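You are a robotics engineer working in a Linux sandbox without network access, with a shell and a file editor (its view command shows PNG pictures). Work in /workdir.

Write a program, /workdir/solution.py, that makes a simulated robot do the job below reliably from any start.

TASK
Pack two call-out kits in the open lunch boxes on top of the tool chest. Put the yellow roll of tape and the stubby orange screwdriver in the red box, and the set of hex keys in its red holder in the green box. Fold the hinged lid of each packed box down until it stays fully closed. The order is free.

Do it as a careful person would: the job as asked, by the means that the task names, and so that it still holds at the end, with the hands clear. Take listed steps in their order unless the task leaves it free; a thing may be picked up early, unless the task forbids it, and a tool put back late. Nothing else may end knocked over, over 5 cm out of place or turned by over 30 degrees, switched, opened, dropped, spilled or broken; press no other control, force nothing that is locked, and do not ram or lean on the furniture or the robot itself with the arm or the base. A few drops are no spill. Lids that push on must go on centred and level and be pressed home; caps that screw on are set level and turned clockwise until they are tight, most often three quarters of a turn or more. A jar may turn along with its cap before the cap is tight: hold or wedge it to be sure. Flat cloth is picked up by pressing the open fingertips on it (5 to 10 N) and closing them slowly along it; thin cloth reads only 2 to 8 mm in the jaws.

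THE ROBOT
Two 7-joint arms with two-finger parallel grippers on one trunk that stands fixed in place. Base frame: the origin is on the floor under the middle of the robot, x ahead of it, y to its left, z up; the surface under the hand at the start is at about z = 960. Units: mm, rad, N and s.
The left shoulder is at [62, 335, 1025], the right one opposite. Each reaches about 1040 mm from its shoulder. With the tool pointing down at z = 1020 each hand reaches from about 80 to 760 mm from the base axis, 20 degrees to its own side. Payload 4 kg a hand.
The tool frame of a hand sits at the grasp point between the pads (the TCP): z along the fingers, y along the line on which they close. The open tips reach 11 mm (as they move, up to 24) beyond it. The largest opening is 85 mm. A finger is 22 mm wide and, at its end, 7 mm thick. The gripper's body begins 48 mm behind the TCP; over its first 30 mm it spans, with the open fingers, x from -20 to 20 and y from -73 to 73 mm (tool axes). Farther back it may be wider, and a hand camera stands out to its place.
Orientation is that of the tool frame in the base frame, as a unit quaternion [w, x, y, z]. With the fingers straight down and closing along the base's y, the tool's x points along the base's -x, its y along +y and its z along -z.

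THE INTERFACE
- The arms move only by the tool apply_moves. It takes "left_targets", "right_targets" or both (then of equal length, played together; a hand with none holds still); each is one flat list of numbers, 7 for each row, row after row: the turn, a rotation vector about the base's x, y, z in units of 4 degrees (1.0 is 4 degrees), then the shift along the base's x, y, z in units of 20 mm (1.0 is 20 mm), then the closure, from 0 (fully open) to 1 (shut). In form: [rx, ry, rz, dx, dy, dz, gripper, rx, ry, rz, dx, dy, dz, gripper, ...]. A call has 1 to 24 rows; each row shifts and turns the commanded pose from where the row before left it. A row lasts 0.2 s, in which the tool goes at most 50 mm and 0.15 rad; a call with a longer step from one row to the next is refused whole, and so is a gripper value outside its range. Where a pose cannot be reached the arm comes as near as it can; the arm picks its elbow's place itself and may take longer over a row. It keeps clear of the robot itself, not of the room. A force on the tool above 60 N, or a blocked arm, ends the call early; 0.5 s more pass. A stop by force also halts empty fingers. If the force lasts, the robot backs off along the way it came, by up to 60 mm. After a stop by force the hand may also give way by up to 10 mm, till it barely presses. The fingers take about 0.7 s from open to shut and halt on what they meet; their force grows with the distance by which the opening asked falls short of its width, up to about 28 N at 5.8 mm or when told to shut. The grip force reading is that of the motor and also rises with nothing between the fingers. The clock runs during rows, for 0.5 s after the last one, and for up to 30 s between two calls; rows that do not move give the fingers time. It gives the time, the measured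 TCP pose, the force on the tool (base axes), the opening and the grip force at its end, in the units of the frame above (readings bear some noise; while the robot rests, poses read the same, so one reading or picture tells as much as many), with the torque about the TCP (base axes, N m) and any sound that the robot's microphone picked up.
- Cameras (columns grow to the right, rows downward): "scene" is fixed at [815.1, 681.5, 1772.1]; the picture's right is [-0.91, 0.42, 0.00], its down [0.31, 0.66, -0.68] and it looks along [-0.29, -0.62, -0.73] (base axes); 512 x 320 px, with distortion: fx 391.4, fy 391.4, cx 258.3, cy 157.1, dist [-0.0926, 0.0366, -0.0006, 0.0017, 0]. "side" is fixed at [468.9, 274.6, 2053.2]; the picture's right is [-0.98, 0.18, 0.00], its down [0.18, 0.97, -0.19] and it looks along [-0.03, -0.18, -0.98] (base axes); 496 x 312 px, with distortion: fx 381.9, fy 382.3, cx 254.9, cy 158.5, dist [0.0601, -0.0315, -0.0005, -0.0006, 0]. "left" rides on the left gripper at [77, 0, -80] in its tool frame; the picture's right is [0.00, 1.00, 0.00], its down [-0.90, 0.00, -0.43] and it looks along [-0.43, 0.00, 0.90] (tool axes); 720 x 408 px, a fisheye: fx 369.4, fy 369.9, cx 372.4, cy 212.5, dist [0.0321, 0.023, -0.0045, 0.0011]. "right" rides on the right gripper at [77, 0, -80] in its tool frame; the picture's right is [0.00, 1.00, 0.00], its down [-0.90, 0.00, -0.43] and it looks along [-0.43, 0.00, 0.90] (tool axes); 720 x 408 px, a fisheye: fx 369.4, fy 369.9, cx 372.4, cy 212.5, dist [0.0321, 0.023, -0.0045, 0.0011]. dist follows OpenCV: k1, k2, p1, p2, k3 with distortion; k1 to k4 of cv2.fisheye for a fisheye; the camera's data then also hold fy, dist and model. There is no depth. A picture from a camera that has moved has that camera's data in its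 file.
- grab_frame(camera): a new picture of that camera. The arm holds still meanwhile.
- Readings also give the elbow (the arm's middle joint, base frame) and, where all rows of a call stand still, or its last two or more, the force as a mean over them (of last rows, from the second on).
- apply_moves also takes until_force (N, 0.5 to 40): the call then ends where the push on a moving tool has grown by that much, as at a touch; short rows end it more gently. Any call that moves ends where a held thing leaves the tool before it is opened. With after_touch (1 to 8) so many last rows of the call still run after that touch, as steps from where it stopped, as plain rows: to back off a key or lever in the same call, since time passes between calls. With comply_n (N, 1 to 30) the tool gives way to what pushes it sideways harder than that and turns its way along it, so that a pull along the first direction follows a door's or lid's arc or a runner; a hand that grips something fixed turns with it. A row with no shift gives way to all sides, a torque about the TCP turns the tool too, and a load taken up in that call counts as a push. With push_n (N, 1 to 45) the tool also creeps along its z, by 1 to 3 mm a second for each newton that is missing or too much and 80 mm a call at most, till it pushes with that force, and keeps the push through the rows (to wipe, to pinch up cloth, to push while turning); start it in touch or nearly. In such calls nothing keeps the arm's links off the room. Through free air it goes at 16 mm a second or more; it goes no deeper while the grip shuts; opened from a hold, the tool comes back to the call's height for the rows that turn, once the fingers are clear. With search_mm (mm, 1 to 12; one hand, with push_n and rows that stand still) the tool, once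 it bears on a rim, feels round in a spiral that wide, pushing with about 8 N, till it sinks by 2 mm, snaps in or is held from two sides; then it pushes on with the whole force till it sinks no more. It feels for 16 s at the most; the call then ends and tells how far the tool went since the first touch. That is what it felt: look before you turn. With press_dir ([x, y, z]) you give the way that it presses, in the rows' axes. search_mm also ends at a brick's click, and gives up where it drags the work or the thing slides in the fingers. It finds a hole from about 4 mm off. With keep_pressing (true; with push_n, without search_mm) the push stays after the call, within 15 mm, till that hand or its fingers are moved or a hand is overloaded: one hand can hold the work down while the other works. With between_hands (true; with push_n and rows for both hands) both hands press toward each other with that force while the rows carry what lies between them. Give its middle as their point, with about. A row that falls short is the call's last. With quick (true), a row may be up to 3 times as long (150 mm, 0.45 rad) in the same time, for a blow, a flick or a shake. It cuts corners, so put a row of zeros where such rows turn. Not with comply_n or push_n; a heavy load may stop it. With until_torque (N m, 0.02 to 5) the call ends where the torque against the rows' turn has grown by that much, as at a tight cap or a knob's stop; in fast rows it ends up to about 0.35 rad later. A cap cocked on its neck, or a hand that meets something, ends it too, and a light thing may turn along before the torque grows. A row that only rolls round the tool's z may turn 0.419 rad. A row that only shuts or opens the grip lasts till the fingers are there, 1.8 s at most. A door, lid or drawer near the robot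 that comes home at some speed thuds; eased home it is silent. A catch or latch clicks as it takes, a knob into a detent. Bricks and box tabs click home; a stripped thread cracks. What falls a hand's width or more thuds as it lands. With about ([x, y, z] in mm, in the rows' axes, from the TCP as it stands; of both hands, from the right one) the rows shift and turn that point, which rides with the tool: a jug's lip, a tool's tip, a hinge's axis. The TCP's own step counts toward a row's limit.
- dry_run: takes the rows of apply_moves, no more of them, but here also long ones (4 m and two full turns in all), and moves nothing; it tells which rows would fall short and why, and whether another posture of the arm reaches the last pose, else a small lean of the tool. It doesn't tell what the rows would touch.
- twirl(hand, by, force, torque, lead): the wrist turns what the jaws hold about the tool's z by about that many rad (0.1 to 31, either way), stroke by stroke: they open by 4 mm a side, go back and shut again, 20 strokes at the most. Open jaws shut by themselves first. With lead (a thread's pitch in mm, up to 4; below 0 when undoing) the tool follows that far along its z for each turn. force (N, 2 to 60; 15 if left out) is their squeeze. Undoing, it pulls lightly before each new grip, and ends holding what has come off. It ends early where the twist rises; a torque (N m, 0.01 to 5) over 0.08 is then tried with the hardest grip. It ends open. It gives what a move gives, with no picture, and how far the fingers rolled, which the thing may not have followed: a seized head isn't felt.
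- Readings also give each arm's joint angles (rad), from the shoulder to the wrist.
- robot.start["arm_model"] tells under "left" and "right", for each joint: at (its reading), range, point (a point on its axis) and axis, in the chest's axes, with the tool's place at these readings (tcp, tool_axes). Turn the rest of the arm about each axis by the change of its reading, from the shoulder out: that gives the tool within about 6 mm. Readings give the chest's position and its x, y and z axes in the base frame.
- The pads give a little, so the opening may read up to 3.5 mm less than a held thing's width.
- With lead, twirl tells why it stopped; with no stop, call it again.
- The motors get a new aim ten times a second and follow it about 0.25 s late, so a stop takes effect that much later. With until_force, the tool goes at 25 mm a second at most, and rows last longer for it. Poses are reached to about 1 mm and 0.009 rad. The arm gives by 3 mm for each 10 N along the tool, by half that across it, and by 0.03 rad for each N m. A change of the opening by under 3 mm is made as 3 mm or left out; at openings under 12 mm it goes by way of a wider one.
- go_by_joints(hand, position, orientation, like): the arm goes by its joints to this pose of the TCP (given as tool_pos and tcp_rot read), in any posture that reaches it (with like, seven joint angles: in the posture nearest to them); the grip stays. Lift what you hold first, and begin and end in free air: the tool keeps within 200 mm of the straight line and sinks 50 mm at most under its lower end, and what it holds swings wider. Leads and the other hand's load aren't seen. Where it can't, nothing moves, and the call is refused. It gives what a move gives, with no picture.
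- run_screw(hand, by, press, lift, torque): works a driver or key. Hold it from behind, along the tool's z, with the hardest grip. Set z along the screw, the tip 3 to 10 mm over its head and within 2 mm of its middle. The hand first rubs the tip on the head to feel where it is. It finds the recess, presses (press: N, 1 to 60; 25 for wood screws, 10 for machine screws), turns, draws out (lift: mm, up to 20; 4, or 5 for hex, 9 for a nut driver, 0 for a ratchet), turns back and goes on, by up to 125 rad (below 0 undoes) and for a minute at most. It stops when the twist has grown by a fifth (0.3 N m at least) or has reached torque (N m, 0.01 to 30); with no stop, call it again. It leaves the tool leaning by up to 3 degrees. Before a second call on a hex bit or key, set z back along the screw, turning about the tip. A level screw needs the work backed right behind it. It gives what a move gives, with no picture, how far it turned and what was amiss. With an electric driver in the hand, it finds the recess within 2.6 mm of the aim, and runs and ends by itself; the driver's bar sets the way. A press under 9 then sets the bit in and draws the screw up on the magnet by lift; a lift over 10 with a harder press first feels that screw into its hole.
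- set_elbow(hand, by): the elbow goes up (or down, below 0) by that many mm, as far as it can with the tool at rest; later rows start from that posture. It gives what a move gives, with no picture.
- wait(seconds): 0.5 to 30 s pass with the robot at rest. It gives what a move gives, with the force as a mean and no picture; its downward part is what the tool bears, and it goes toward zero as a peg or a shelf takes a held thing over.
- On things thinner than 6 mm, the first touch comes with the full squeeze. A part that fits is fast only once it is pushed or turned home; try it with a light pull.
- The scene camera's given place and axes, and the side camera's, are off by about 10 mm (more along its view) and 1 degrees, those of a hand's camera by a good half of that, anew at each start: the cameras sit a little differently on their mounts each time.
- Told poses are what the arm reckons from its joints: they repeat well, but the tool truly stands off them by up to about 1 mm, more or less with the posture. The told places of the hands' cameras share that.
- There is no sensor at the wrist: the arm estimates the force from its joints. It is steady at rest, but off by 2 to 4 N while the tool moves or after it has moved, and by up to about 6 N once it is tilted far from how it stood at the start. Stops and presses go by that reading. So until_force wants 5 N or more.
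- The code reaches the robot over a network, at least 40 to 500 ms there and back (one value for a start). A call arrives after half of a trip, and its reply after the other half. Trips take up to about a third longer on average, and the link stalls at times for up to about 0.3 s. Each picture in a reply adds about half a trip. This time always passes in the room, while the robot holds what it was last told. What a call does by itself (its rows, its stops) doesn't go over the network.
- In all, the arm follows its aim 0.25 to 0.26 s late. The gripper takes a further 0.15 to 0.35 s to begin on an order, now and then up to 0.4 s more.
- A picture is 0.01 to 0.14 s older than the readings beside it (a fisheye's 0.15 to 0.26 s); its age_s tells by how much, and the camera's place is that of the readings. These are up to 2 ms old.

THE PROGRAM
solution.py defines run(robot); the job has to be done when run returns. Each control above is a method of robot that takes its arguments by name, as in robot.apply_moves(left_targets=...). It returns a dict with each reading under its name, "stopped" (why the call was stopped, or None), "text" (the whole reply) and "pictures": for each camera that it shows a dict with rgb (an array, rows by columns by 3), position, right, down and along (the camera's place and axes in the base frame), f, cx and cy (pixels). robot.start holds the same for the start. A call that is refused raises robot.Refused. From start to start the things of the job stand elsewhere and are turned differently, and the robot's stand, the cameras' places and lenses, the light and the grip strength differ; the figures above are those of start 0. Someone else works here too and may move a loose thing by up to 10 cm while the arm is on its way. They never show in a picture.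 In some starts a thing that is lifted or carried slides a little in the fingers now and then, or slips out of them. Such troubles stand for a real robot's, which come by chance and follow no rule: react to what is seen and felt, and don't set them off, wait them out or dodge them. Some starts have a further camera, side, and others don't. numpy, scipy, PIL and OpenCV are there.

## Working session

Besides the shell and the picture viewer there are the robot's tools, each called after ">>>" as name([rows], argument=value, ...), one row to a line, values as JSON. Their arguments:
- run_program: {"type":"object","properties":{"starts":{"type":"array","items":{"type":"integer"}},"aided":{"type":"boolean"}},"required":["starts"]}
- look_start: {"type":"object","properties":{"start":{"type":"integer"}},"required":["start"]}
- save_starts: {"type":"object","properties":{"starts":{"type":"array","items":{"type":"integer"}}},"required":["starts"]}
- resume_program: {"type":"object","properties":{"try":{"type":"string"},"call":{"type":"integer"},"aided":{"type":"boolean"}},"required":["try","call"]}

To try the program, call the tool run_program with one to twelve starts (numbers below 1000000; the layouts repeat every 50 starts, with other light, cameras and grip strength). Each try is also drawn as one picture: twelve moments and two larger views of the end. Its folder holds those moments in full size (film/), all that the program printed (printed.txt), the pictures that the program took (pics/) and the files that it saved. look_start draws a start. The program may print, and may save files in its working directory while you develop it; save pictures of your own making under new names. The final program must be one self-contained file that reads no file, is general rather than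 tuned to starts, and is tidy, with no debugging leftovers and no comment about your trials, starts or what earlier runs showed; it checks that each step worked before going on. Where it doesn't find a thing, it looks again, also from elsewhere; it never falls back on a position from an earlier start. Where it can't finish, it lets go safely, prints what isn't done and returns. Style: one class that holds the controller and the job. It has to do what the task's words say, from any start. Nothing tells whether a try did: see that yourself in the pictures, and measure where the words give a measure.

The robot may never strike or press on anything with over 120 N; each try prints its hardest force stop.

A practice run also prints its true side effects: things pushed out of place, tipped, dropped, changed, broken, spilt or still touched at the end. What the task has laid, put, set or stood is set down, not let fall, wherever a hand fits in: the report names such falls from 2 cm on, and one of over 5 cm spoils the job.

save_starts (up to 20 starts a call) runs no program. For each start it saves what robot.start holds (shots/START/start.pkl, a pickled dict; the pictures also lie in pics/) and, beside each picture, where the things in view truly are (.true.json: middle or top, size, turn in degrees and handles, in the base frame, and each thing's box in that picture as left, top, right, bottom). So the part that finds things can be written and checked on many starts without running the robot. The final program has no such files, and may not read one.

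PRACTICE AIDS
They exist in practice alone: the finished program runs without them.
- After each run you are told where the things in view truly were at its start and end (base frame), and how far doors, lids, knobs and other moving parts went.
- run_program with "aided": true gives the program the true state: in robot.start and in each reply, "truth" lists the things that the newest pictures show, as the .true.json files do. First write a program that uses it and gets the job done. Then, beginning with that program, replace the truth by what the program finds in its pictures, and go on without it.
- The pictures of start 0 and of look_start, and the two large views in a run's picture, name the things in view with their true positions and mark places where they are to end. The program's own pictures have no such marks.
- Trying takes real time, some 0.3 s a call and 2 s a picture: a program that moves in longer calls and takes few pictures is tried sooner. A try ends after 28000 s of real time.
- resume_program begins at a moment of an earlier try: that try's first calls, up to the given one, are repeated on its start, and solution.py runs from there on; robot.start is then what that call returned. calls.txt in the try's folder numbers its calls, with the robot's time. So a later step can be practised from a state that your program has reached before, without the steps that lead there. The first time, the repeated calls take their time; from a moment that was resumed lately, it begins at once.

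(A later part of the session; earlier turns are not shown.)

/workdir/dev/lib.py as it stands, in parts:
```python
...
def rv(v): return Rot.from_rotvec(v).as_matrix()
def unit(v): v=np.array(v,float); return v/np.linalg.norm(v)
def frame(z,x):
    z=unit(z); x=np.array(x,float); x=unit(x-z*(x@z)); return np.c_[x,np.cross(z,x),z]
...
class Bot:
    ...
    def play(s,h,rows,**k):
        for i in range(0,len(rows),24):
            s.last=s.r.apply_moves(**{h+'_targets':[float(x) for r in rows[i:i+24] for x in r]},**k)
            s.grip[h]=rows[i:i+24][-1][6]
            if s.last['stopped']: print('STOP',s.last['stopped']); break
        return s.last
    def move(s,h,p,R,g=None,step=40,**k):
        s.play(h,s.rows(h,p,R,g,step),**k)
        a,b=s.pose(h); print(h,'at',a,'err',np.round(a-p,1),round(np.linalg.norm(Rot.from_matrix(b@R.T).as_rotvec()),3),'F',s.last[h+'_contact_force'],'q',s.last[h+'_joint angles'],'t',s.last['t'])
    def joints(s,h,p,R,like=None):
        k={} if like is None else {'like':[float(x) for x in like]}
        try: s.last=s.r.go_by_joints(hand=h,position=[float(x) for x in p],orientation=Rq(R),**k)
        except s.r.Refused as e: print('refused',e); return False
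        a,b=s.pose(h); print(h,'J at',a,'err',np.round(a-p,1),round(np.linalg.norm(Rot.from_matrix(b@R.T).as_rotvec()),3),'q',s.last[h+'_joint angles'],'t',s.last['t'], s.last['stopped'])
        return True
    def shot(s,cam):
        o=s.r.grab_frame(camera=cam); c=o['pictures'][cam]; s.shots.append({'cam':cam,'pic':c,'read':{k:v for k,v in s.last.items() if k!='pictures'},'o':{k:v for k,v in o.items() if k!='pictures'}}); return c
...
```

```bash
cd /workdir; ls -R runs | head -60; cut -c1-400 runs/003_start0/printed.txt; cat runs/003_start0/calls.txt | cut -c1-200
```

```text
runs:
003_start0

runs/003_start0:
calls.txt
film
film.png
pics
printed.txt
shots1.pkl
solution.py

runs/003_start0/film:
00_0s.png
01_0s.png
02_0s.png
03_5s.png
04_5s.png
05_5s.png
06_5s.png
07_5s.png
08_5s.png
09_7s.png
10_7s.png
11_7s.png

runs/003_start0/pics:
000_left.json
000_left.png
000_right.json
000_right.png
000_scene.json
000_scene.png
000_side.json
000_side.png
002_left.json
002_left.png
004_left.json
004_left.png
[{'name': 'insulating tape', 'centre': [419.0, 58.0, 969.0], 'size': [62.0, 62.0, 19.0], 'yaw': -31.0, 'tilt': 0, 'foot_top_z': [960.0, 979.0]}, {'name': 'lunch box', 'centre': [638.0, 273.0, 981.0], 'size': [210.0, 138.0, 43.0], 'yaw': -125.0, 'tilt': 0, 'foot_top_z': [960.0, 1003.0]}, {'name': 'stubby screwdriver', 'centre': [531.0, 113.0, 976.0], 'size': [95.0, 36.0, 33.0], 'yaw': -180.0, 'tilt
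['Refused', 'start']
left at [ 374.1  190.7 1277.2] err [-75.9 -59.3 -52.8] 0.003 F [1.5, 1.9, 0.6] q [0.384, 0.154, -0.04, 0.934, 0.005, 2.051, 2.721] t 1.1
t: 1.1
left_tool_pos: [374.1, 190.7, 1277.2]
left_tcp_rot: [0.001, 0.0, 1.0, -0.001]
left_contact_force: [1.5, 1.9, 0.6]
left_ft_torque: [-0.25, 0.16, 0.02]
left_finger_gap: 85.1
left_grip_force: 0.0
left_joint angles: [0.384, 0.154, -0.04, 0.934, 0.005, 2.051, 2.721]
left_elbow: [122.1, 311.1, 1441.0]
left hand out of reach, approached as far as the arm can: row 2 (row 2: joint 6 at its end (1 is at the shoulder); short by 31.0 mm and 0.0 rad)
right_tool_pos: [364.6, -93.9, 1255.3]
right_tcp_rot: [0.0, 0.001, 1.0, 0.0]
right_contact_force: [0.0, 0.0, -0.2]
right_ft_torque: [0.13, -0.03, 0.06]
right_finger_gap: 85.1
right_grip_force: 0.1
right_joint angles: [0.616, 0.241, -0.065, 0.901, 0.017, 2.0, 2.47]
right_elbow: [145.0, -277.0, 1434.0]
left joints allow a turn about the tool's z of: [0.349, -5.76]
chest position: [-0.0, -0.2, 1024.8]
chest axes: [[1.0, 0.0, 0.0], [0.0, 1.0, 0.0], [0.0, 0.0, 1.0]]
dict_keys(['stopped', 'text', 't', 'left_tool_pos', 'left_tcp_rot', 'left_contact_force', 'left_ft_torque', 'left_finger_gap', 'left_grip_force', 'left_joint angles', 'left_elbow', 'left hand out of reach, approached as far as the arm can', 'right_tool_pos', 'right_tcp_rot', 'right_contact_force', 'right_ft_torque', 'right_finger_gap', 'right_grip_force', 'right_joint angles', 'right_elbow', "left
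{'stopped': None, 'text': 'taken', 'taken': '', 'truth': [{'name': 'insulating tape', 'centre': [419.0, 58.0, 969.0], 'size': [62.0, 62.0, 19.0], 'yaw': -31.0, 'tilt': 0, 'foot_top_z': [960.0, 979.0]}, {'name': 'lunch box', 'centre': [638.0, 273.0, 981.0], 'size': [210.0, 138.0, 43.0], 'yaw': -125.0, 'tilt': 0, 'foot_top_z': [960.0, 1003.0]}, {'name': 'stubby screwdriver', 'centre': [531.0, 113.0,
left at [ 479.5  229.6 1256.9] err [-140.5  -50.4   26.9] 0.01 F [0.1, 1.0, 0.0] q [0.188, 0.374, -0.086, 0.703, 0.033, 2.058, 2.889] t 3.5
[ 538.95551572  339.34851201 1172.84648773] every row is in reach
[ 507.78771922  360.59928235 1113.76101255] {'stopped': None, 'text': 'every row is in reach', 'every row is in reach': '', 'truth': [{'name': 'insulating tape', 'centre': [419.0, 58.0, 969.0], 'size': [62.0, 62.0, 19.0], 'yaw': -31.0, 'tilt': 0, 'foot_top_z': [960.0, 979.0]}, {'name': 'lunch box', 'centre': [638.0, 273.0, 981.0], 'size': [210.0, 138.0, 43.0], 'yaw': -125.0, 'tilt': 0, 'foot_top_z
[ 542.40696047  192.00316385 1204.99235751] every row is in reach
[ 499.44578088  172.47535495 1153.15490114] {'stopped': None, 'text': 'left hand would fall short: row 1 (row 1: joint 6 at its end (1 is at the shoulder); short by 117.0 mm and 2.723 rad; another posture of the arm reaches the last pose)', 'left hand would fall short': 'row 1 (row 1: joint 6 at its end (1 is at the shoulder); short by 117.0 mm and 2.723 rad; another posture of the arm reaches the
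[ 601.27629691  381.72043092 1106.39278317] left hand would fall short: row 1 (row 1: joint 6, 7 at its end (1 is at the shoulder); short by 55.0 mm and 0.314 rad; another posture of the arm reaches the last pose)
[ 592.82883892  397.91139207 1038.71255426] {'stopped': None, 'text': 'every row is in reach', 'every row is in reach': '', 'truth': [{'name': 'insulating tape', 'centre': [419.0, 58.0, 969.0], 'size': [62.0, 62.0, 19.0], 'yaw': -31.0, 'tilt': 0, 'foot_top_z': [960.0, 979.0]}, {'name': 'lunch box', 'centre': [638.0, 273.0, 981.0], 'size': [210.0, 138.0, 43.0], 'yaw': -125.0, 'tilt': 0, 'foot_top_z
1 1.1 s apply_moves
2 1.5 s grab_frame
3 3.5 s apply_moves
4 3.9 s grab_frame
5 4.5 s dry_run
6 4.9 s dry_run
7 5.3 s dry_run
8 5.7 s dry_run
9 6.2 s dry_run
10 6.7 s dry_run
```

View /workdir/runs/003_start0/film.png

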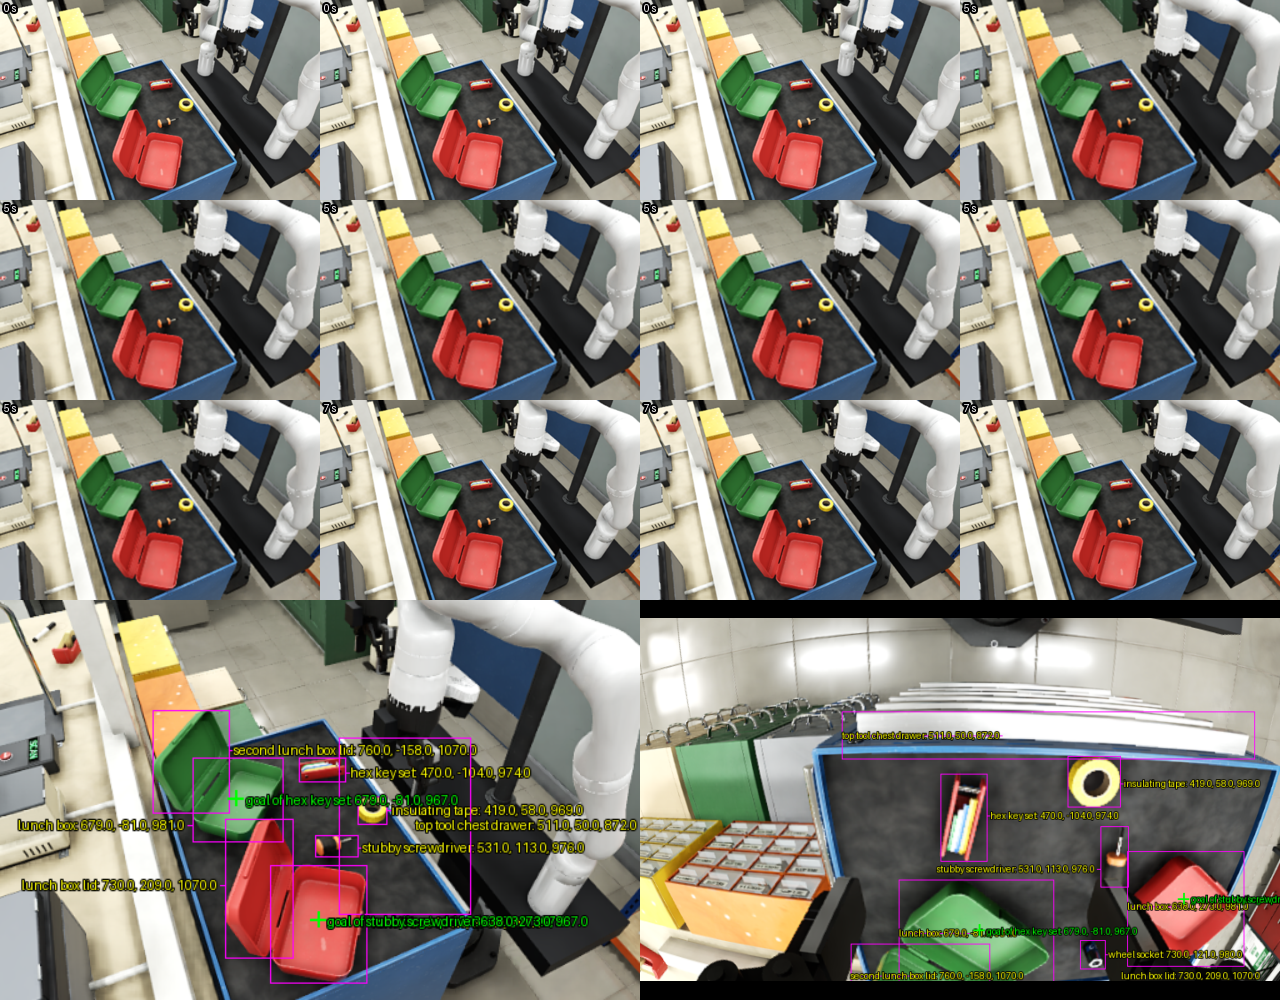

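```bash
cd /workdir; cat >> dev/lib.py <<'E'
def rod(a,t):
    K=np.array([[0,-a[2],a[1]],[a[2],0,-a[0]],[-a[1],a[0],0]]); t=np.asarray(t)[...,None,None]
    return np.eye(3)+np.sin(t)*K+(1-np.cos(t))*(K@K)
class Arm:
    def __init__(s,start,h):
        m=start['arm_model'][h]; o=np.array(start['chest position']); A=np.array(start['chest axes']).T
        s.at=np.array(m['at']); s.lim=np.array(m['range']); s.pt=np.array(m['point'])@A.T+o; s.ax=np.array([unit(A@a) for a in m['axis']])
        s.tcp=A@m['tcp']+o; s.R=Rot.from_matrix(A@np.array(m['tool_axes']).T).as_matrix()
    def fk(s,q):
        q=np.atleast_2d(q); n=len(q); R=np.tile(np.eye(3),(n,1,1)); t=np.zeros((n,3)); P=[];Ax=[]
        for j in range(7):
            p=R@s.pt[j]+t; P.append(p); Ax.append(R@s.ax[j])
            R=R@rod(s.ax[j],q[:,j]-s.at[j]); t=p-R@s.pt[j]
        return R@s.tcp+t,R@s.R,np.stack(P,1),np.stack(Ax,1)
    def ik(s,p,R,q0,it=60,margin=0.05):
        p=np.atleast_2d(p); R=R.reshape(-1,3,3); q=np.array(np.broadcast_to(q0,(len(p),7)),float)
        for i in range(it):
            a,b,P,Ax=s.fk(q)
            e=np.c_[(p-a)/300,Rot.from_matrix(R@b.transpose(0,2,1)).as_rotvec()]
            J=np.concatenate([np.cross(Ax,a[:,None]-P)/300,Ax],2).transpose(0,2,1)
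            for k in range(2):
                dq=(J.transpose(0,2,1)@np.linalg.solve(J@J.transpose(0,2,1)+1e-3*np.eye(6),e[...,None]))[...,0]
                if k==0:
                    bad=((q<=s.lim[:,0]+margin+1e-6)&(dq<0))|((q>=s.lim[:,1]-margin-1e-6)&(dq>0)); J=J*~bad[:,None,:]
            dq*=np.minimum(1,0.4/np.abs(dq).max(1,initial=1e-9))[:,None]
            q=np.clip(q+dq,s.lim[:,0]+margin,s.lim[:,1]-margin)
        a,b,P,Ax=s.fk(q)
        return q,np.linalg.norm(p-a,axis=1)+300*np.linalg.norm(Rot.from_matrix(R@b.transpose(0,2,1)).as_rotvec(),axis=1)
E
cat > dev/ws.py <<'E'
from lib import *
np.set_printoptions(precision=2,suppress=True,linewidth=150)
s=pickle.load(open('../shots/0/start.pkl','rb'))
for h in ('left','right'):
    A=Arm(s,h)
    p,R,P,Ax=A.fk(np.zeros(7)); print(h,p,R,P,Ax,sep='\n')
A=Arm(s,'left')
print(A.fk([0.188, 0.374, -0.086, 0.703, 0.033, 2.058, 2.889])[0])
sh=A.pt[1]
for z in (970,1010,1060,1100,1150,1200,1250,1300,1350,1400):
    out=[]
    for tilt in (0,10,20,30,45,60,75):
        r=np.arange(200,1040,10); t=np.radians(tilt)
        p=np.c_[sh[0]+r,sh[1]+0*r,z+0*r]; R=np.tile(frame([np.sin(t),0,-np.cos(t)],[1,0,1]),(len(r),1,1))
        q,e=A.ik(p,R,[0,0.4,0,1.3,0,1.4,0])
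        ok=r[e<1]; out.append((int(ok.min()),int(ok.max())) if len(ok) else None)
    print(z,out)
E
cd dev; python3 ws.py
```

```text
left
[[  60.19  328.49 2069.41]]
[[[-1. -0.  0.]
  [ 0. -1. -0.]
  [ 0. -0.  1.]]]
[[[  60.07  329.79  896.4 ]
  [  60.08  335.15 1024.8 ]
  [  60.11  341.55 1235.17]
  [  60.12  335.13 1445.6 ]
  [  60.2   328.8  1653.96]
  [  60.19  328.55 1759.91]
  [  60.21  328.46 1927.31]]]
[[[ 0.  0. -1.]
  [ 0.  1.  0.]
  [ 0.  0.  1.]
  [ 0.  1.  0.]
  [ 0. -0.  1.]
  [ 0.  1.  0.]
  [ 0. -0.  1.]]]
right
[[  59.95 -328.93 2069.41]]
[[[-1.  0.  0.]
  [-0. -1.  0.]
  [ 0.  0.  1.]]]
[[[  59.93 -330.21  896.4 ]
  [  59.92 -335.59 1024.8 ]
  [  59.87 -341.98 1235.19]
  [  59.89 -335.64 1445.59]
  [  59.92 -329.19 1654.06]
  [  59.95 -329.07 1759.91]
  [  59.92 -328.91 1927.31]]]
[[[ 0.  0.  1.]
  [ 0.  1.  0.]
  [ 0.  0. -1.]
  [ 0.  1.  0.]
  [ 0.  0. -1.]
  [ 0.  1.  0.]
  [-0. -0. -1.]]]
[[ 479.89  229.87 1256.59]]
970 [(200, 680), (200, 740), (200, 800), (290, 850), (410, 930), (500, 990), (550, 1030)]
1010 [(200, 670), (200, 720), (200, 780), (200, 840), (380, 920), (480, 980), (540, 1020)]
1060 [(200, 640), (200, 700), (200, 760), (200, 820), (270, 900), (430, 970), (520, 1020)]
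1100 [(200, 610), (200, 680), (200, 740), (200, 800), (200, 890), (390, 960), (500, 1010)]
1150 [(200, 570), (200, 640), (200, 710), (200, 770), (200, 860), (200, 940), (450, 1000)]
1200 [(200, 510), (200, 600), (200, 670), (200, 730), (200, 830), (200, 920), (200, 980)]
1250 [(200, 390), (200, 540), (200, 620), (200, 690), (200, 800), (200, 890), (200, 960)]
1300 [None, (200, 430), (200, 560), (200, 640), (200, 760), (200, 860), (200, 940)]
1350 [None, None, (200, 470), (200, 580), (200, 710), (200, 820), (200, 910)]
1400 [None, None, None, (200, 500), (200, 650), (200, 770), (200, 870)]
```

```bash
cd /workdir; cat > solution.py <<'E'
import sys; sys.path.insert(0,'/workdir/dev')
from lib import *
def T(az,tilt,roll=0):
    az,t=np.radians([az,tilt]); d=np.array([np.cos(az),np.sin(az),0])
    return frame(d*np.sin(t)+[0,0,-np.cos(t)],d*np.cos(t)+[0,0,np.sin(t)])@rv([0,0,np.radians(roll)])
def run(robot):
    b=Bot(robot); A={h:Arm(robot.start,h) for h in ('left','right')}
    def go(h,p,R):
        sg=1 if h=='left' else -1
        az=np.arctan2(p[1]-335*sg,p[0]-60)
        best=None
        for q7 in (-2,0,2):
            q,e=A[h].ik(np.array(p,float),R,[-az*sg,0.4,0,1.3,0,1.4,q7])
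            if best is None or e[0]<best[1]-0.5: best=(q[0],e[0])
        print('ik',np.round(best[0],2),round(best[1],1))
        if best[1]<2: return b.joints(h,p,R,best[0])
    go('right',[480,-250,1350],T(10,35)); b.shot('right')
    go('left',[480,250,1350],T(-10,35)); b.shot('left')
    go('left',[600,280,1200],T(0,25)); b.shot('left')
    go('left',[560,330,1130],T(-35,45)); b.shot('left')
    go('left',[530,345,1040],T(-35,70)); b.shot('left')
    go('left',[500,300,1200],T(0,25))
    go('left',[520,113,1080],T(-25,20)); b.shot('left')
    go('left',[420,58,1060],T(-35,10)); b.shot('left')
    go('left',[440,250,1300],T(-10,35))
    go('right',[470,-104,1070],T(30,20)); b.shot('right')
    go('right',[400,-104,1040],T(70,40)); b.shot('right')
    go('right',[520,-150,1250],T(20,40))
    go('right',[640,-20,1200],T(35,55)); b.shot('right')
    go('right',[560,-100,1300],T(20,40))
    # hand portraits
    go('right',[560,-100,1300],T(0,60))
    go('left',[520,130,1330],T(-90,70)); b.shot('left')
    go('right',[560,-100,1300],T(0,60,90)); b.shot('left')
    b.move('right',[560,-100,1300],T(0,60,90),g=1); b.play('right',[[0]*6+[1]]*3); b.shot('left'); b.shot('right')
    go('right',[560,-100,1300],T(0,60,-90)); b.shot('left')
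    go('right',[560,-100,1300],T(0,60,0)); b.shot('left')
    pickle.dump(b.shots,open('shots1.pkl','wb'))
E
```

```text
(no output)
```

>>> run_program(starts=[0], aided=true)

```text
start 0: the program ran to its end; ended at 118 s after 37 calls; force stops 0; side effects: none; picture: runs/004_start0/film.png
truly, at the start (base frame, mm): insulating tape middle [419.0, 58.0, 969.0], turned -31.0 degrees; lunch box middle [638.0, 273.0, 981.0], turned -125.0 degrees; stubby screwdriver middle [531.0, 113.0, 976.0], turned -180.0 degrees; lunch box lid middle [730.0, 209.0, 1070.0], turned to 105.0 degrees (shut 0.0, open 105.0); hex key set middle [470.0, -104.0, 974.0], turned 169.0 degrees; lunch box middle [679.0, -81.0, 981.0], turned -134.0 degrees; second lunch box lid middle [760.0, -158.0, 1070.0], turned to 105.0 degrees (shut 0.0, open 105.0); top tool chest drawer middle [511.0, 50.0, 872.0], slid to 0.0 (shut 0.0, open 375.0)
truly, at the end (base frame, mm): insulating tape middle [419.0, 58.0, 969.0], turned -31.0 degrees; lunch box middle [638.0, 273.0, 981.0], turned -125.0 degrees; stubby screwdriver middle [531.0, 113.0, 976.0], turned -180.0 degrees; lunch box lid middle [730.0, 209.0, 1070.0], turned to 105.0 degrees (shut 0.0, open 105.0); hex key set middle [470.0, -104.0, 974.0], turned 169.0 degrees; lunch box middle [679.0, -81.0, 981.0], turned -134.0 degrees; second lunch box lid middle [760.0, -158.0, 1070.0], turned to 105.0 degrees (shut 0.0, open 105.0); wheel socket middle [730.0, 121.0, 980.0], turned -90.0 degrees
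truly, parts that move: lunch box lid turns from 0 (shut) to 105 (open) degrees: 105 at the start, 105 to 105 on the way, 105 at the end; second lunch box lid turns from 0 (shut) to 105 (open) degrees: 105 at the start, 105 to 105 on the way, 105 at the end; top tool chest drawer slides from 0 (shut) to 375 (open) mm: 0 at the start, 0 to 0 on the way, 0 at the end
-0.009, 0.143, 1.466, 0.044, 1.248, -0.101] t 46.5 None
ik [ 0.16  0.25 -0.37  1.54  0.13  1.02 -0.11] 0.0
left J at [ 519.6  112.4 1079.2] err [-0.4 -0.6 -0.8] 0.003 q [0.171, 0.251, -0.351, 1.538, 0.124, 1.023, -0.108] t 49.0 None
ik [ 0.37  0.24 -0.36  1.57  0.11  1.17 -0.13] 0.0
left J at [ 419.5   57.7 1059.6] err [-0.5 -0.3 -0.4] 0.002 q [0.365, 0.243, -0.367, 1.569, 0.112, 1.176, -0.136] t 51.2 None
ik [ 0.26 -0.2   0.02  1.39  0.04  1.34 -0.06] 0.0
left J at [ 440.   250.1 1300.2] err [0.  0.1 0.2] 0.003 q [0.234, -0.194, 0.003, 1.386, 0.033, 1.342, -0.056] t 54.2 None
ik [ 0.21  0.16 -0.34  1.68  0.07  0.96 -0.04] 0.0
right J at [ 469.5 -104.2 1069.7] err [-0.5 -0.2 -0.3] 0.005 q [0.243, 0.155, -0.297, 1.681, 0.056, 0.967, -0.031] t 57.0 None
ik [ 0.48  0.01  0.35  2.12 -0.87  0.85  1.63] 0.0
right J at [ 400.2 -103.9 1039.9] err [ 0.2  0.1 -0.1] 0.006 q [0.152, 0.023, 0.016, 2.117, -0.869, 0.845, 1.627] t 63.4 None
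ik [ 0.28 -0.04 -0.1   1.47  0.02  1.01 -0.04] 0.0
right J at [ 520.1 -149.7 1250.3] err [0.1 0.3 0.3] 0.003 q [0.258, -0.037, -0.119, 1.475, 0.016, 1.004, -0.035] t 69.9 None
ik [ 0.02  0.28 -0.53  1.5   0.04  0.44  0.12] 0.0
right J at [ 640.1  -20.2 1200. ] err [ 0.1 -0.2  0. ] 0.005 q [0.024, 0.279, -0.525, 1.497, 0.04, 0.452, 0.122] t 72.7 None
ik [ 0.28  0.14 -0.24  1.13  0.14  1.19 -0.16] 0.0
right J at [ 559.9  -99.7 1300.2] err [-0.1  0.3  0.2] 0.006 q [0.22, 0.136, -0.316, 1.136, 0.161, 1.182, -0.176] t 76.6 None
ik [ 0.69  0.03 -0.09  1.51  0.87  0.93 -1.07] 0.0
right J at [ 560.3 -100.  1299.9] err [ 0.3  0.  -0.1] 0.003 q [0.545, 0.038, -0.243, 1.499, 0.873, 0.937, -1.073] t 80.3 None
ik [ 0.21  0.41  0.69  1.15 -1.49  1.99  1.63] 0.0
left J at [ 519.9  129.9 1330. ] err [-0.1 -0.1  0. ] 0.005 q [0.166, 0.407, 0.611, 1.143, -1.457, 1.967, 1.623] t 86.3 None
ik [ 0.73  0.03 -0.05  1.51  0.87  0.93 -2.64] 0.0
right J at [ 559.8 -100.5 1300.3] err [-0.2 -0.5  0.3] 0.003 q [0.567, 0.033, -0.216, 1.508, 0.876, 0.927, -2.651] t 92.5 None
right at [ 560.   -99.7 1299.5] err [ 0.   0.3 -0.5] 0.005 F [0.5, 0.9, -0.4] q [0.569, 0.038, -0.218, 1.503, 0.876, 0.935, -2.644] t 94.7
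ik [-0.26  0.13 -1.17  1.49 -2.1  -1.03 -2.74] 0.0
right J at [ 559.6  -99.5 1300.3] err [-0.4  0.5  0.3] 0.004 q [-0.213, 0.115, -1.114, 1.485, -2.124, -1.021, -2.724] t 107.2 None
ik [ 0.69  0.03 -0.09  1.51  0.87  0.93 -1.07] 0.0
right J at [ 559.6 -100.1 1299.7] err [-0.4 -0.1 -0.3] 0.006 q [0.553, 0.037, -0.234, 1.504, 0.874, 0.934, -1.082] t 117.5 None
```

```bash
cd /workdir; cat > dev/mp.py <<'E'
import sys,cv2,numpy as np,glob
out=sys.argv[1]; nc=int(sys.argv[2]); sc=float(sys.argv[3]); ims=[]
for f in sys.argv[4:]:
    im=cv2.imread(f); im=cv2.resize(im,None,fx=sc,fy=sc,interpolation=cv2.INTER_AREA if sc<1 else cv2.INTER_CUBIC)
    cv2.putText(im,'/'.join(f.split('/')[-3:]).replace('pics/','').replace('.png',''),(5,16),0,0.5,(0,255,255),1); ims.append(im)
h=max(i.shape[0] for i in ims); w=max(i.shape[1] for i in ims)
M=np.zeros(((len(ims)+nc-1)//nc*h,nc*w,3),np.uint8)
for k,im in enumerate(ims): M[k//nc*h:k//nc*h+im.shape[0],k%nc*w:k%nc*w+im.shape[1]]=im
cv2.imwrite(out,M)
E
ls runs/004_start0/pics/*.png; F=$(ls runs/004_start0/pics/*.png | grep -v 000_); python3 dev/mp.py /tmp/a.png 2 1.3 $(echo "$F" | head -6); python3 dev/mp.py /tmp/b.png 2 1.3 $(echo "$F" | sed -n 7,10p);  python3 dev/mp.py /tmp/c.png 2 1.3 $(echo "$F" | tail -n +11)
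```

```text
runs/004_start0/pics/000_left.png
runs/004_start0/pics/000_right.png
runs/004_start0/pics/000_scene.png
runs/004_start0/pics/000_side.png
runs/004_start0/pics/003_right.png
runs/004_start0/pics/006_left.png
runs/004_start0/pics/008_left.png
runs/004_start0/pics/011_left.png
runs/004_start0/pics/014_left.png
runs/004_start0/pics/018_left.png
runs/004_start0/pics/020_left.png
runs/004_start0/pics/025_right.png
runs/004_start0/pics/028_right.png
runs/004_start0/pics/032_right.png
runs/004_start0/pics/038_left.png
runs/004_start0/pics/041_left.png
runs/004_start0/pics/044_left.png
runs/004_start0/pics/045_right.png
runs/004_start0/pics/048_left.png
runs/004_start0/pics/051_left.png
```

View /tmp/a.png

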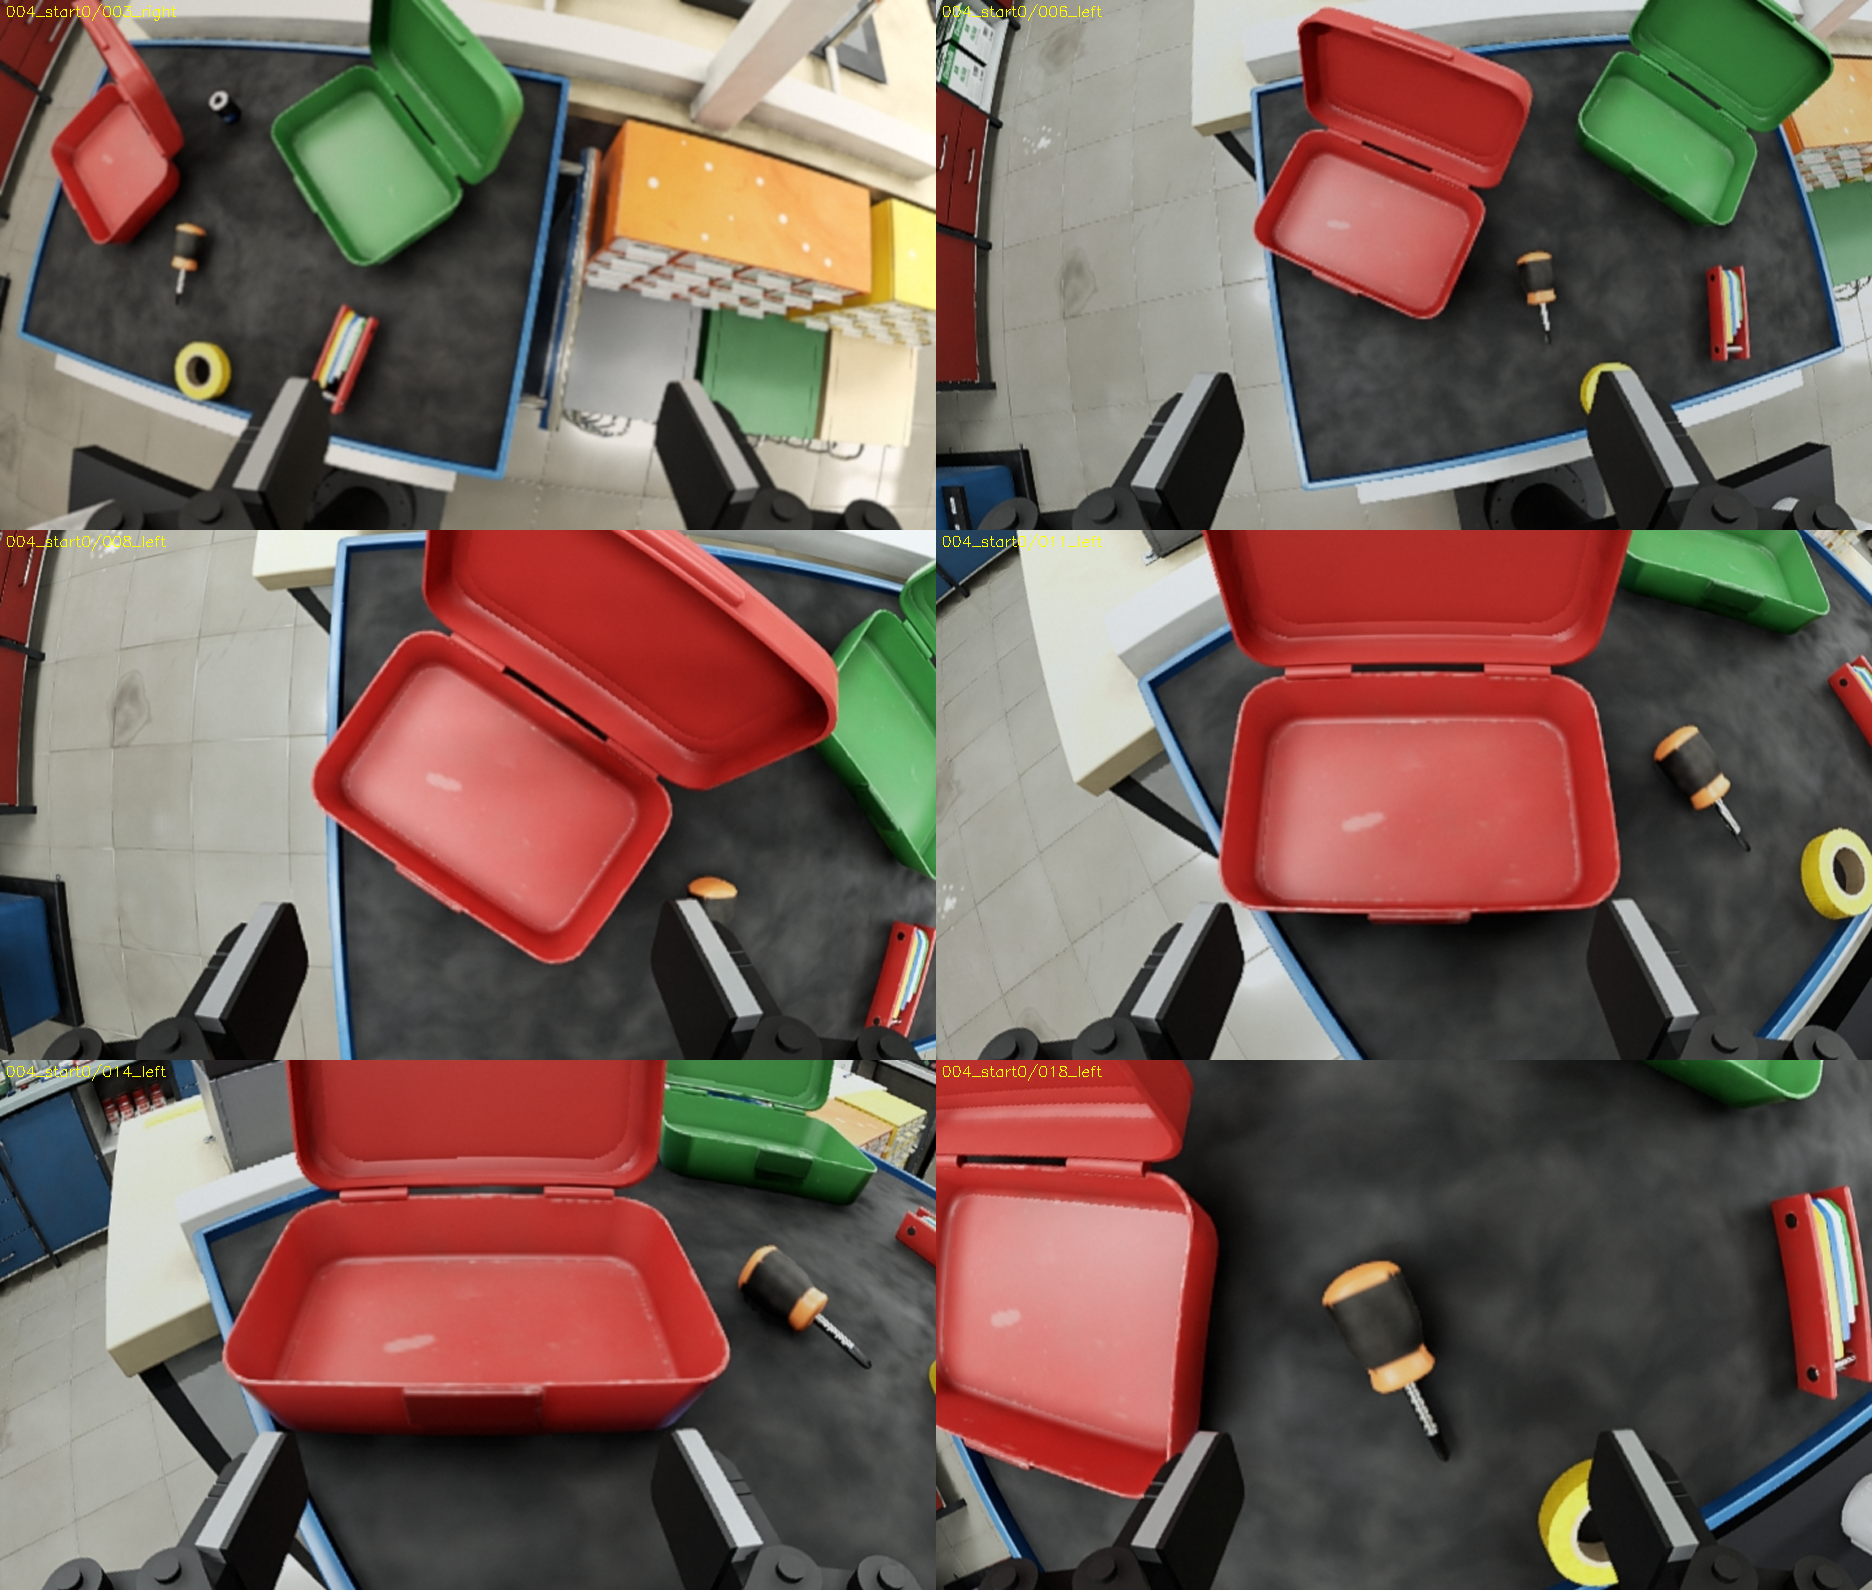

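View /tmp/b.png

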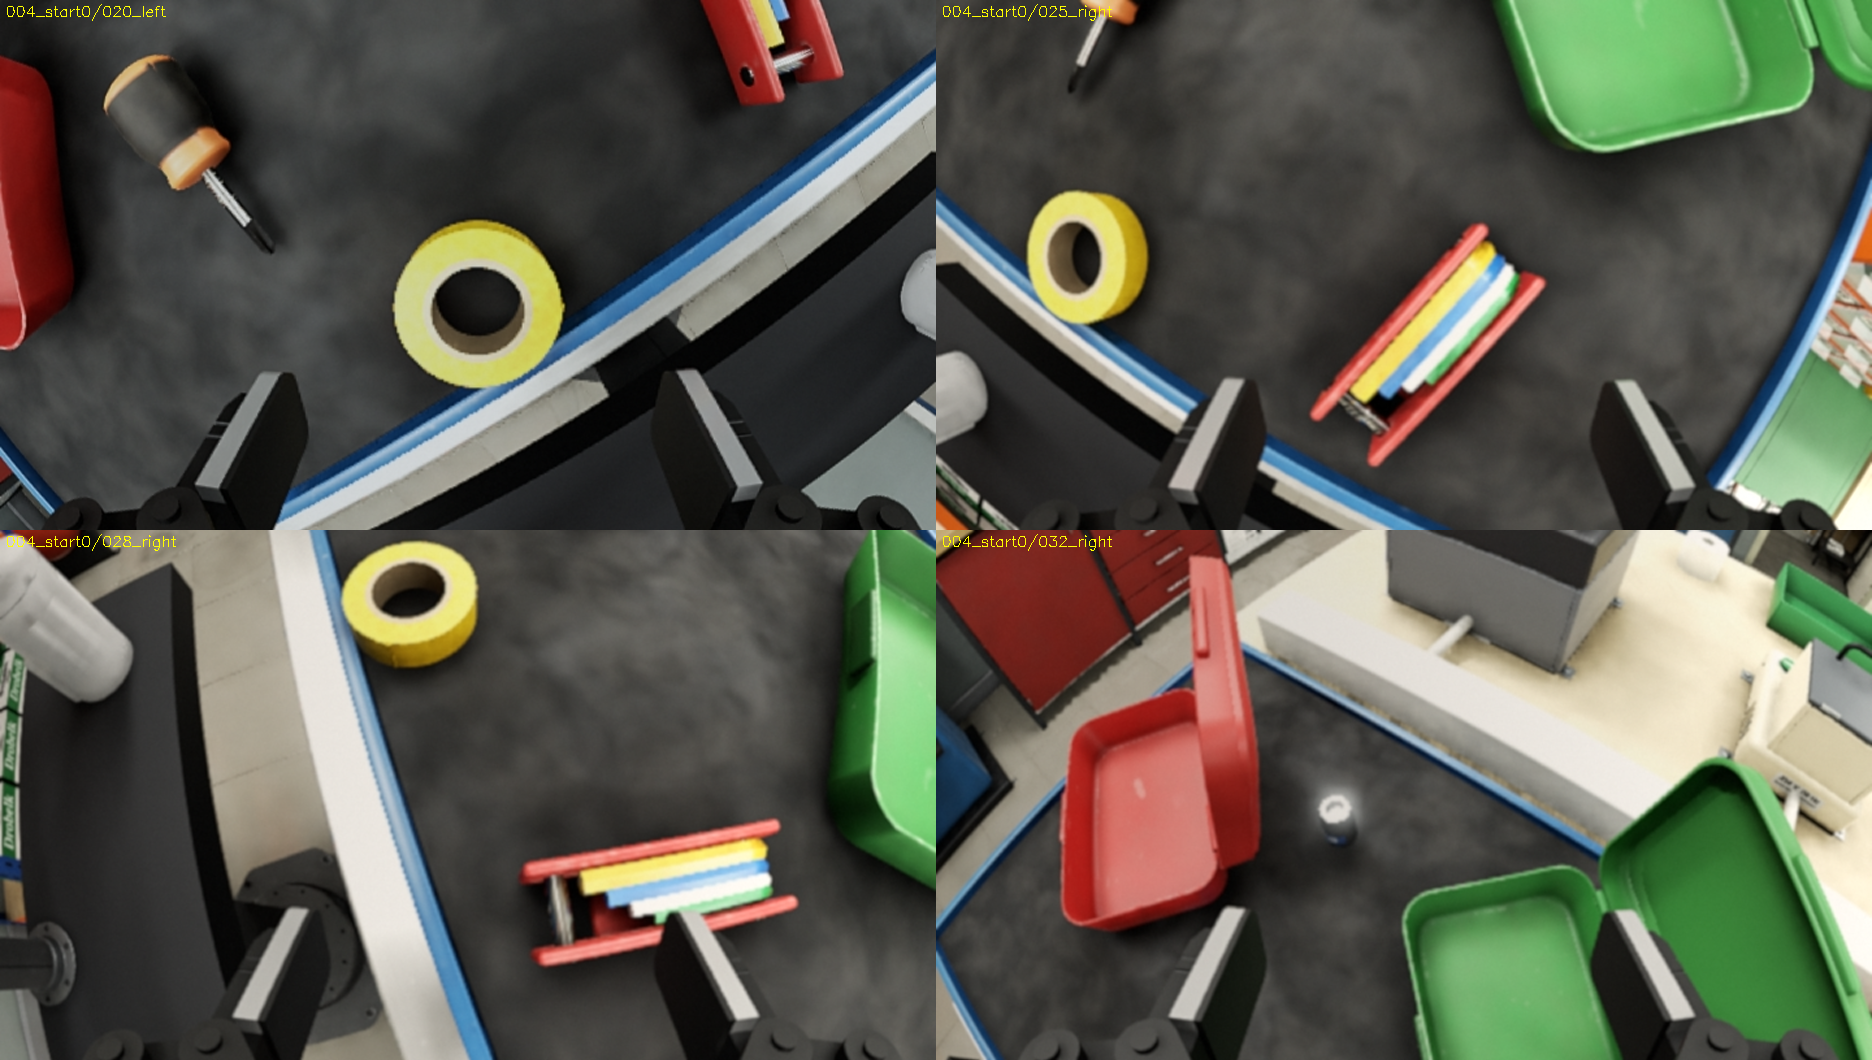

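View /tmp/c.png

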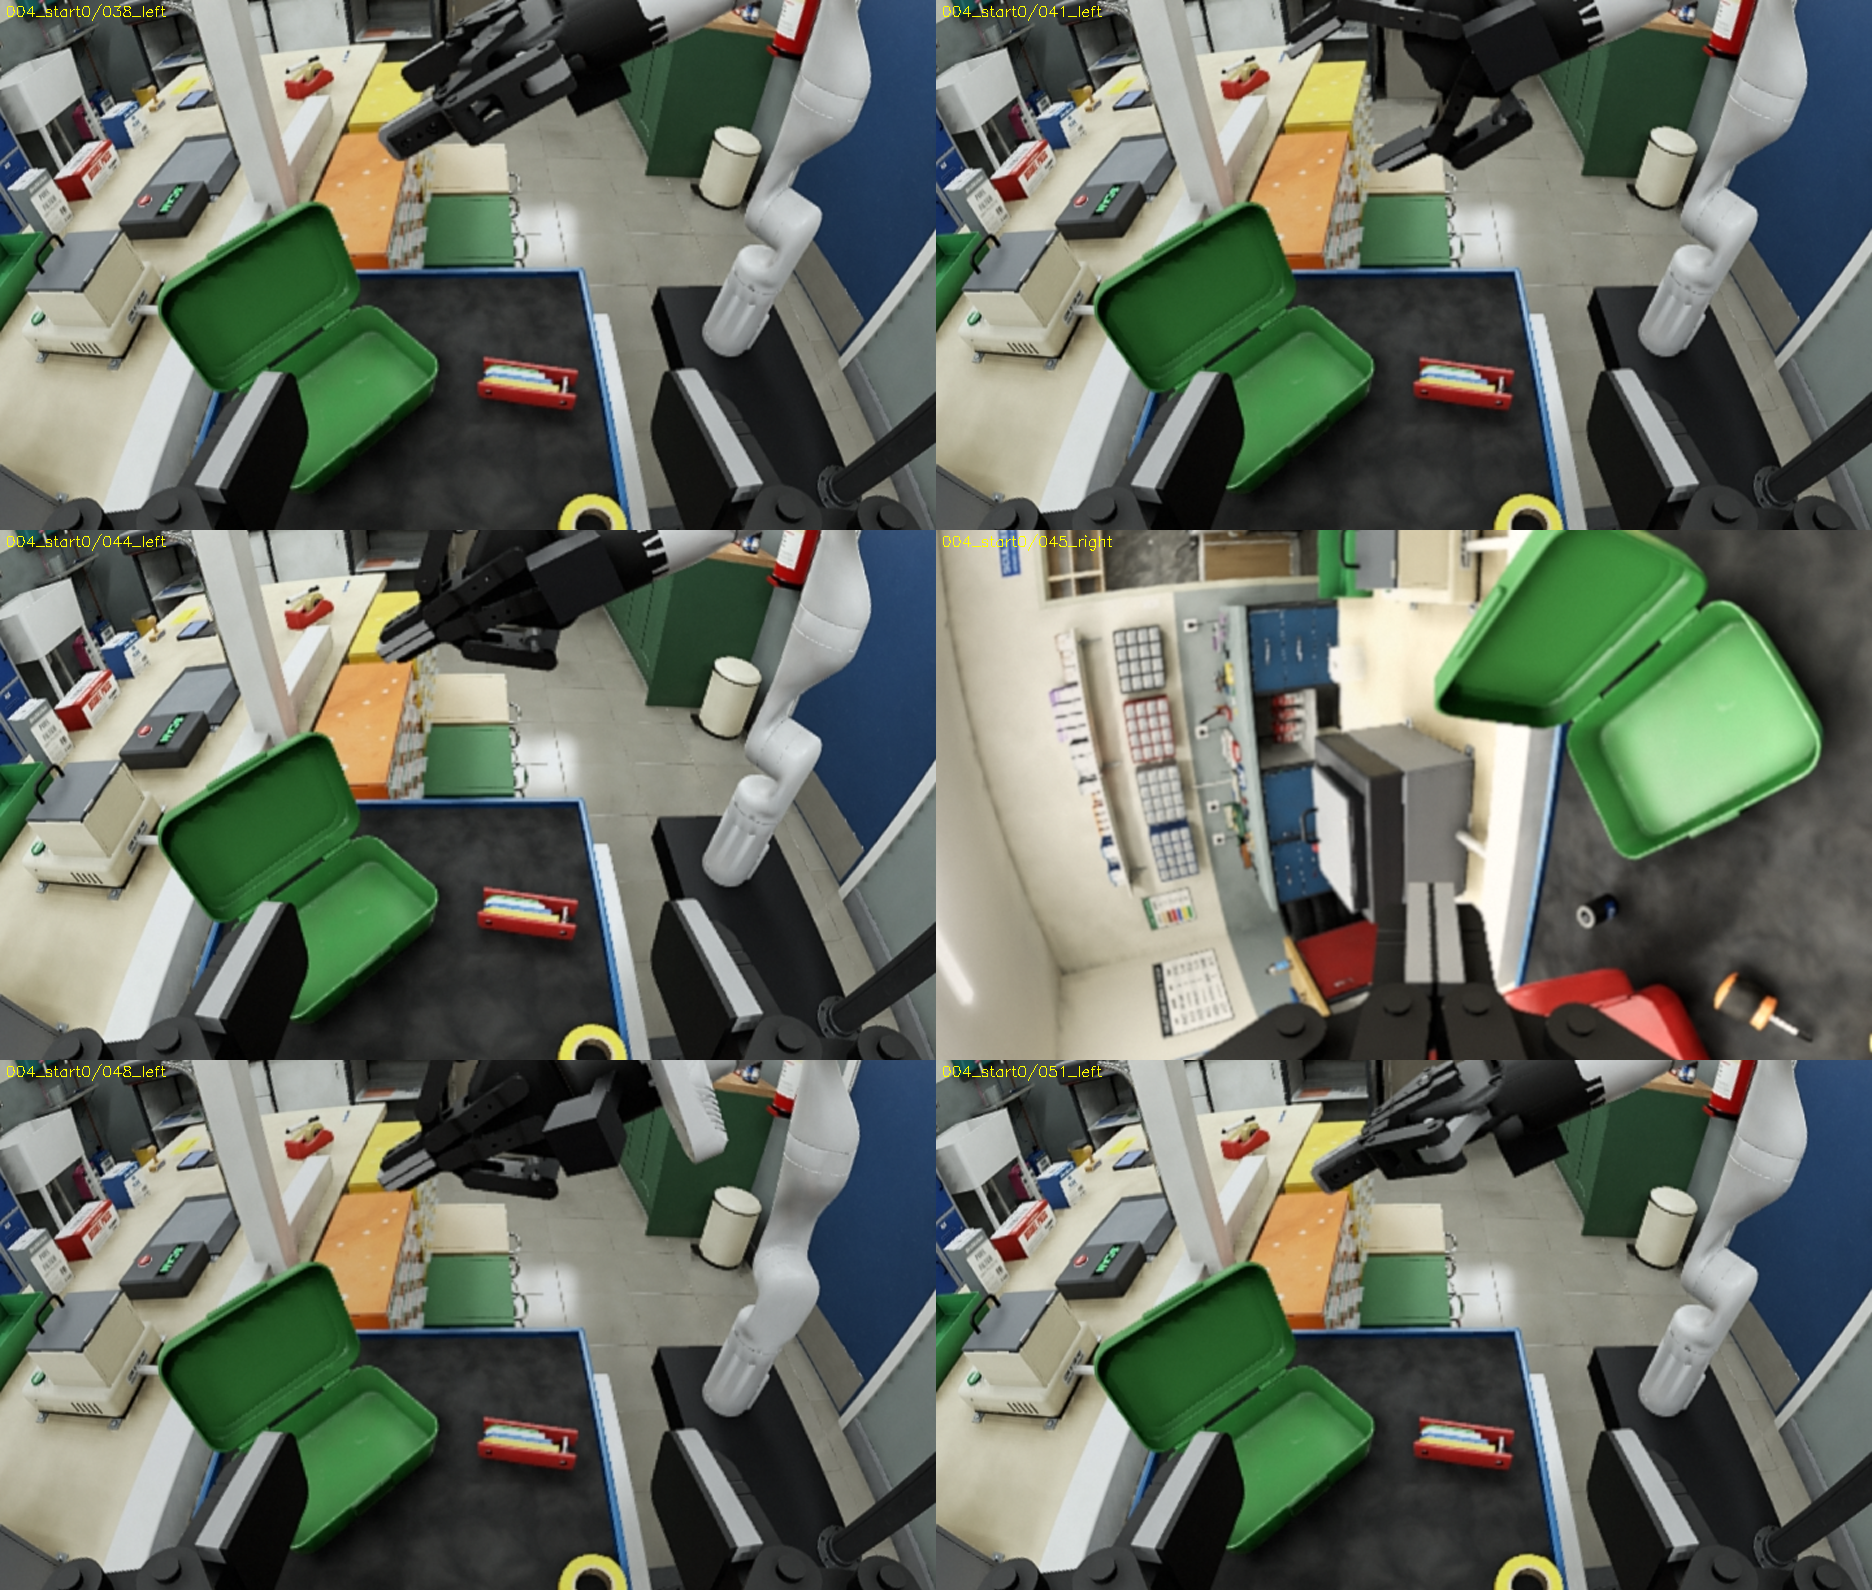

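```bash
cd /workdir; cat >> dev/lib.py <<'E'
def T(az,tilt,roll=0):
    az,t=np.radians([az,tilt]); d=np.array([np.cos(az),np.sin(az),0])
    return frame(d*np.sin(t)+[0,0,-np.cos(t)],d*np.cos(t)+[0,0,np.sin(t)])@rv([0,0,np.radians(roll)])
def go(b,h,p,R):
    A=Arm(b.r.start,h) if 'arm_model' in b.r.start else Arm(pickle.load(open('/workdir/shots/0/start.pkl','rb')),h)
    sg=1 if h=='left' else -1
    az=np.arctan2(p[1]-335*sg,p[0]-60)
    best=None
    for q7 in (0,-2,2):
        q,e=A.ik(np.array(p,float),R,[-az*sg,0.4,0,1.3,0,1.4,q7])
        if best is None or e[0]<best[1]-0.5: best=(q[0],e[0])
    if best[1]<2: return b.joints(h,p,R,best[0])
    print('no ik',p,np.round(best[0],2),round(best[1],1))
def tr(b,name):
    return [ {k:v for k,v in t.items() if k in('centre','yaw','now','tilt','handles')} for t in b.last.get('truth',[]) if t['name']==name]
E
cat > solution.py <<'E'
import sys; sys.path.insert(0,'/workdir/dev')
from lib import *
def run(robot):
    b=Bot(robot)
    go(b,'right',[560,-200,1280],T(0,80))
    go(b,'left',[470,80,1240],T(-90,105)); b.shot('left')
    go(b,'right',[560,-200,1280],T(0,80,-90)); b.shot('left')
    b.move('right',[560,-200,1280],T(0,80,-90),g=0.45); b.play('right',[[0]*6+[0.45]]*3); print(b.last['right_finger_gap']); b.shot('left')
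    b.play('right',[[0]*6+[1]]*3); b.shot('left')
    go(b,'right',[560,-200,1280],T(0,80)); b.shot('left')
    go(b,'right',[450,-400,1300],T(0,30))
    go(b,'left',[600,250,1280],T(0,30))
    b.play('left',[[0]*6+[1]]*3)
    piv=np.array([696,232,1004.]); f=unit([-0.82,0.57,0]); z=np.array([0,0,1.])
    R=T(-20,30)
    b.move('left',piv-f*85+z*200,R); b.shot('left')
    b.move('left',piv-f*85+z*135,R); b.shot('left')
    for k in range(14):
        b.move('left',piv-f*(85-12*(k+1))+z*135,R,step=6)
        print(b.last['text'].split('\n')[-1],tr(b,'lunch box lid'),tr(b,'lunch box'))
        if k%3==2: b.shot('scene')
    b.shot('left')
    b.last=robot.wait(seconds=3); print(b.last['text'],tr(b,'lunch box lid'))
    pickle.dump(b.shots,open('shots1.pkl','wb'))
E
```

```text
(no output)
```

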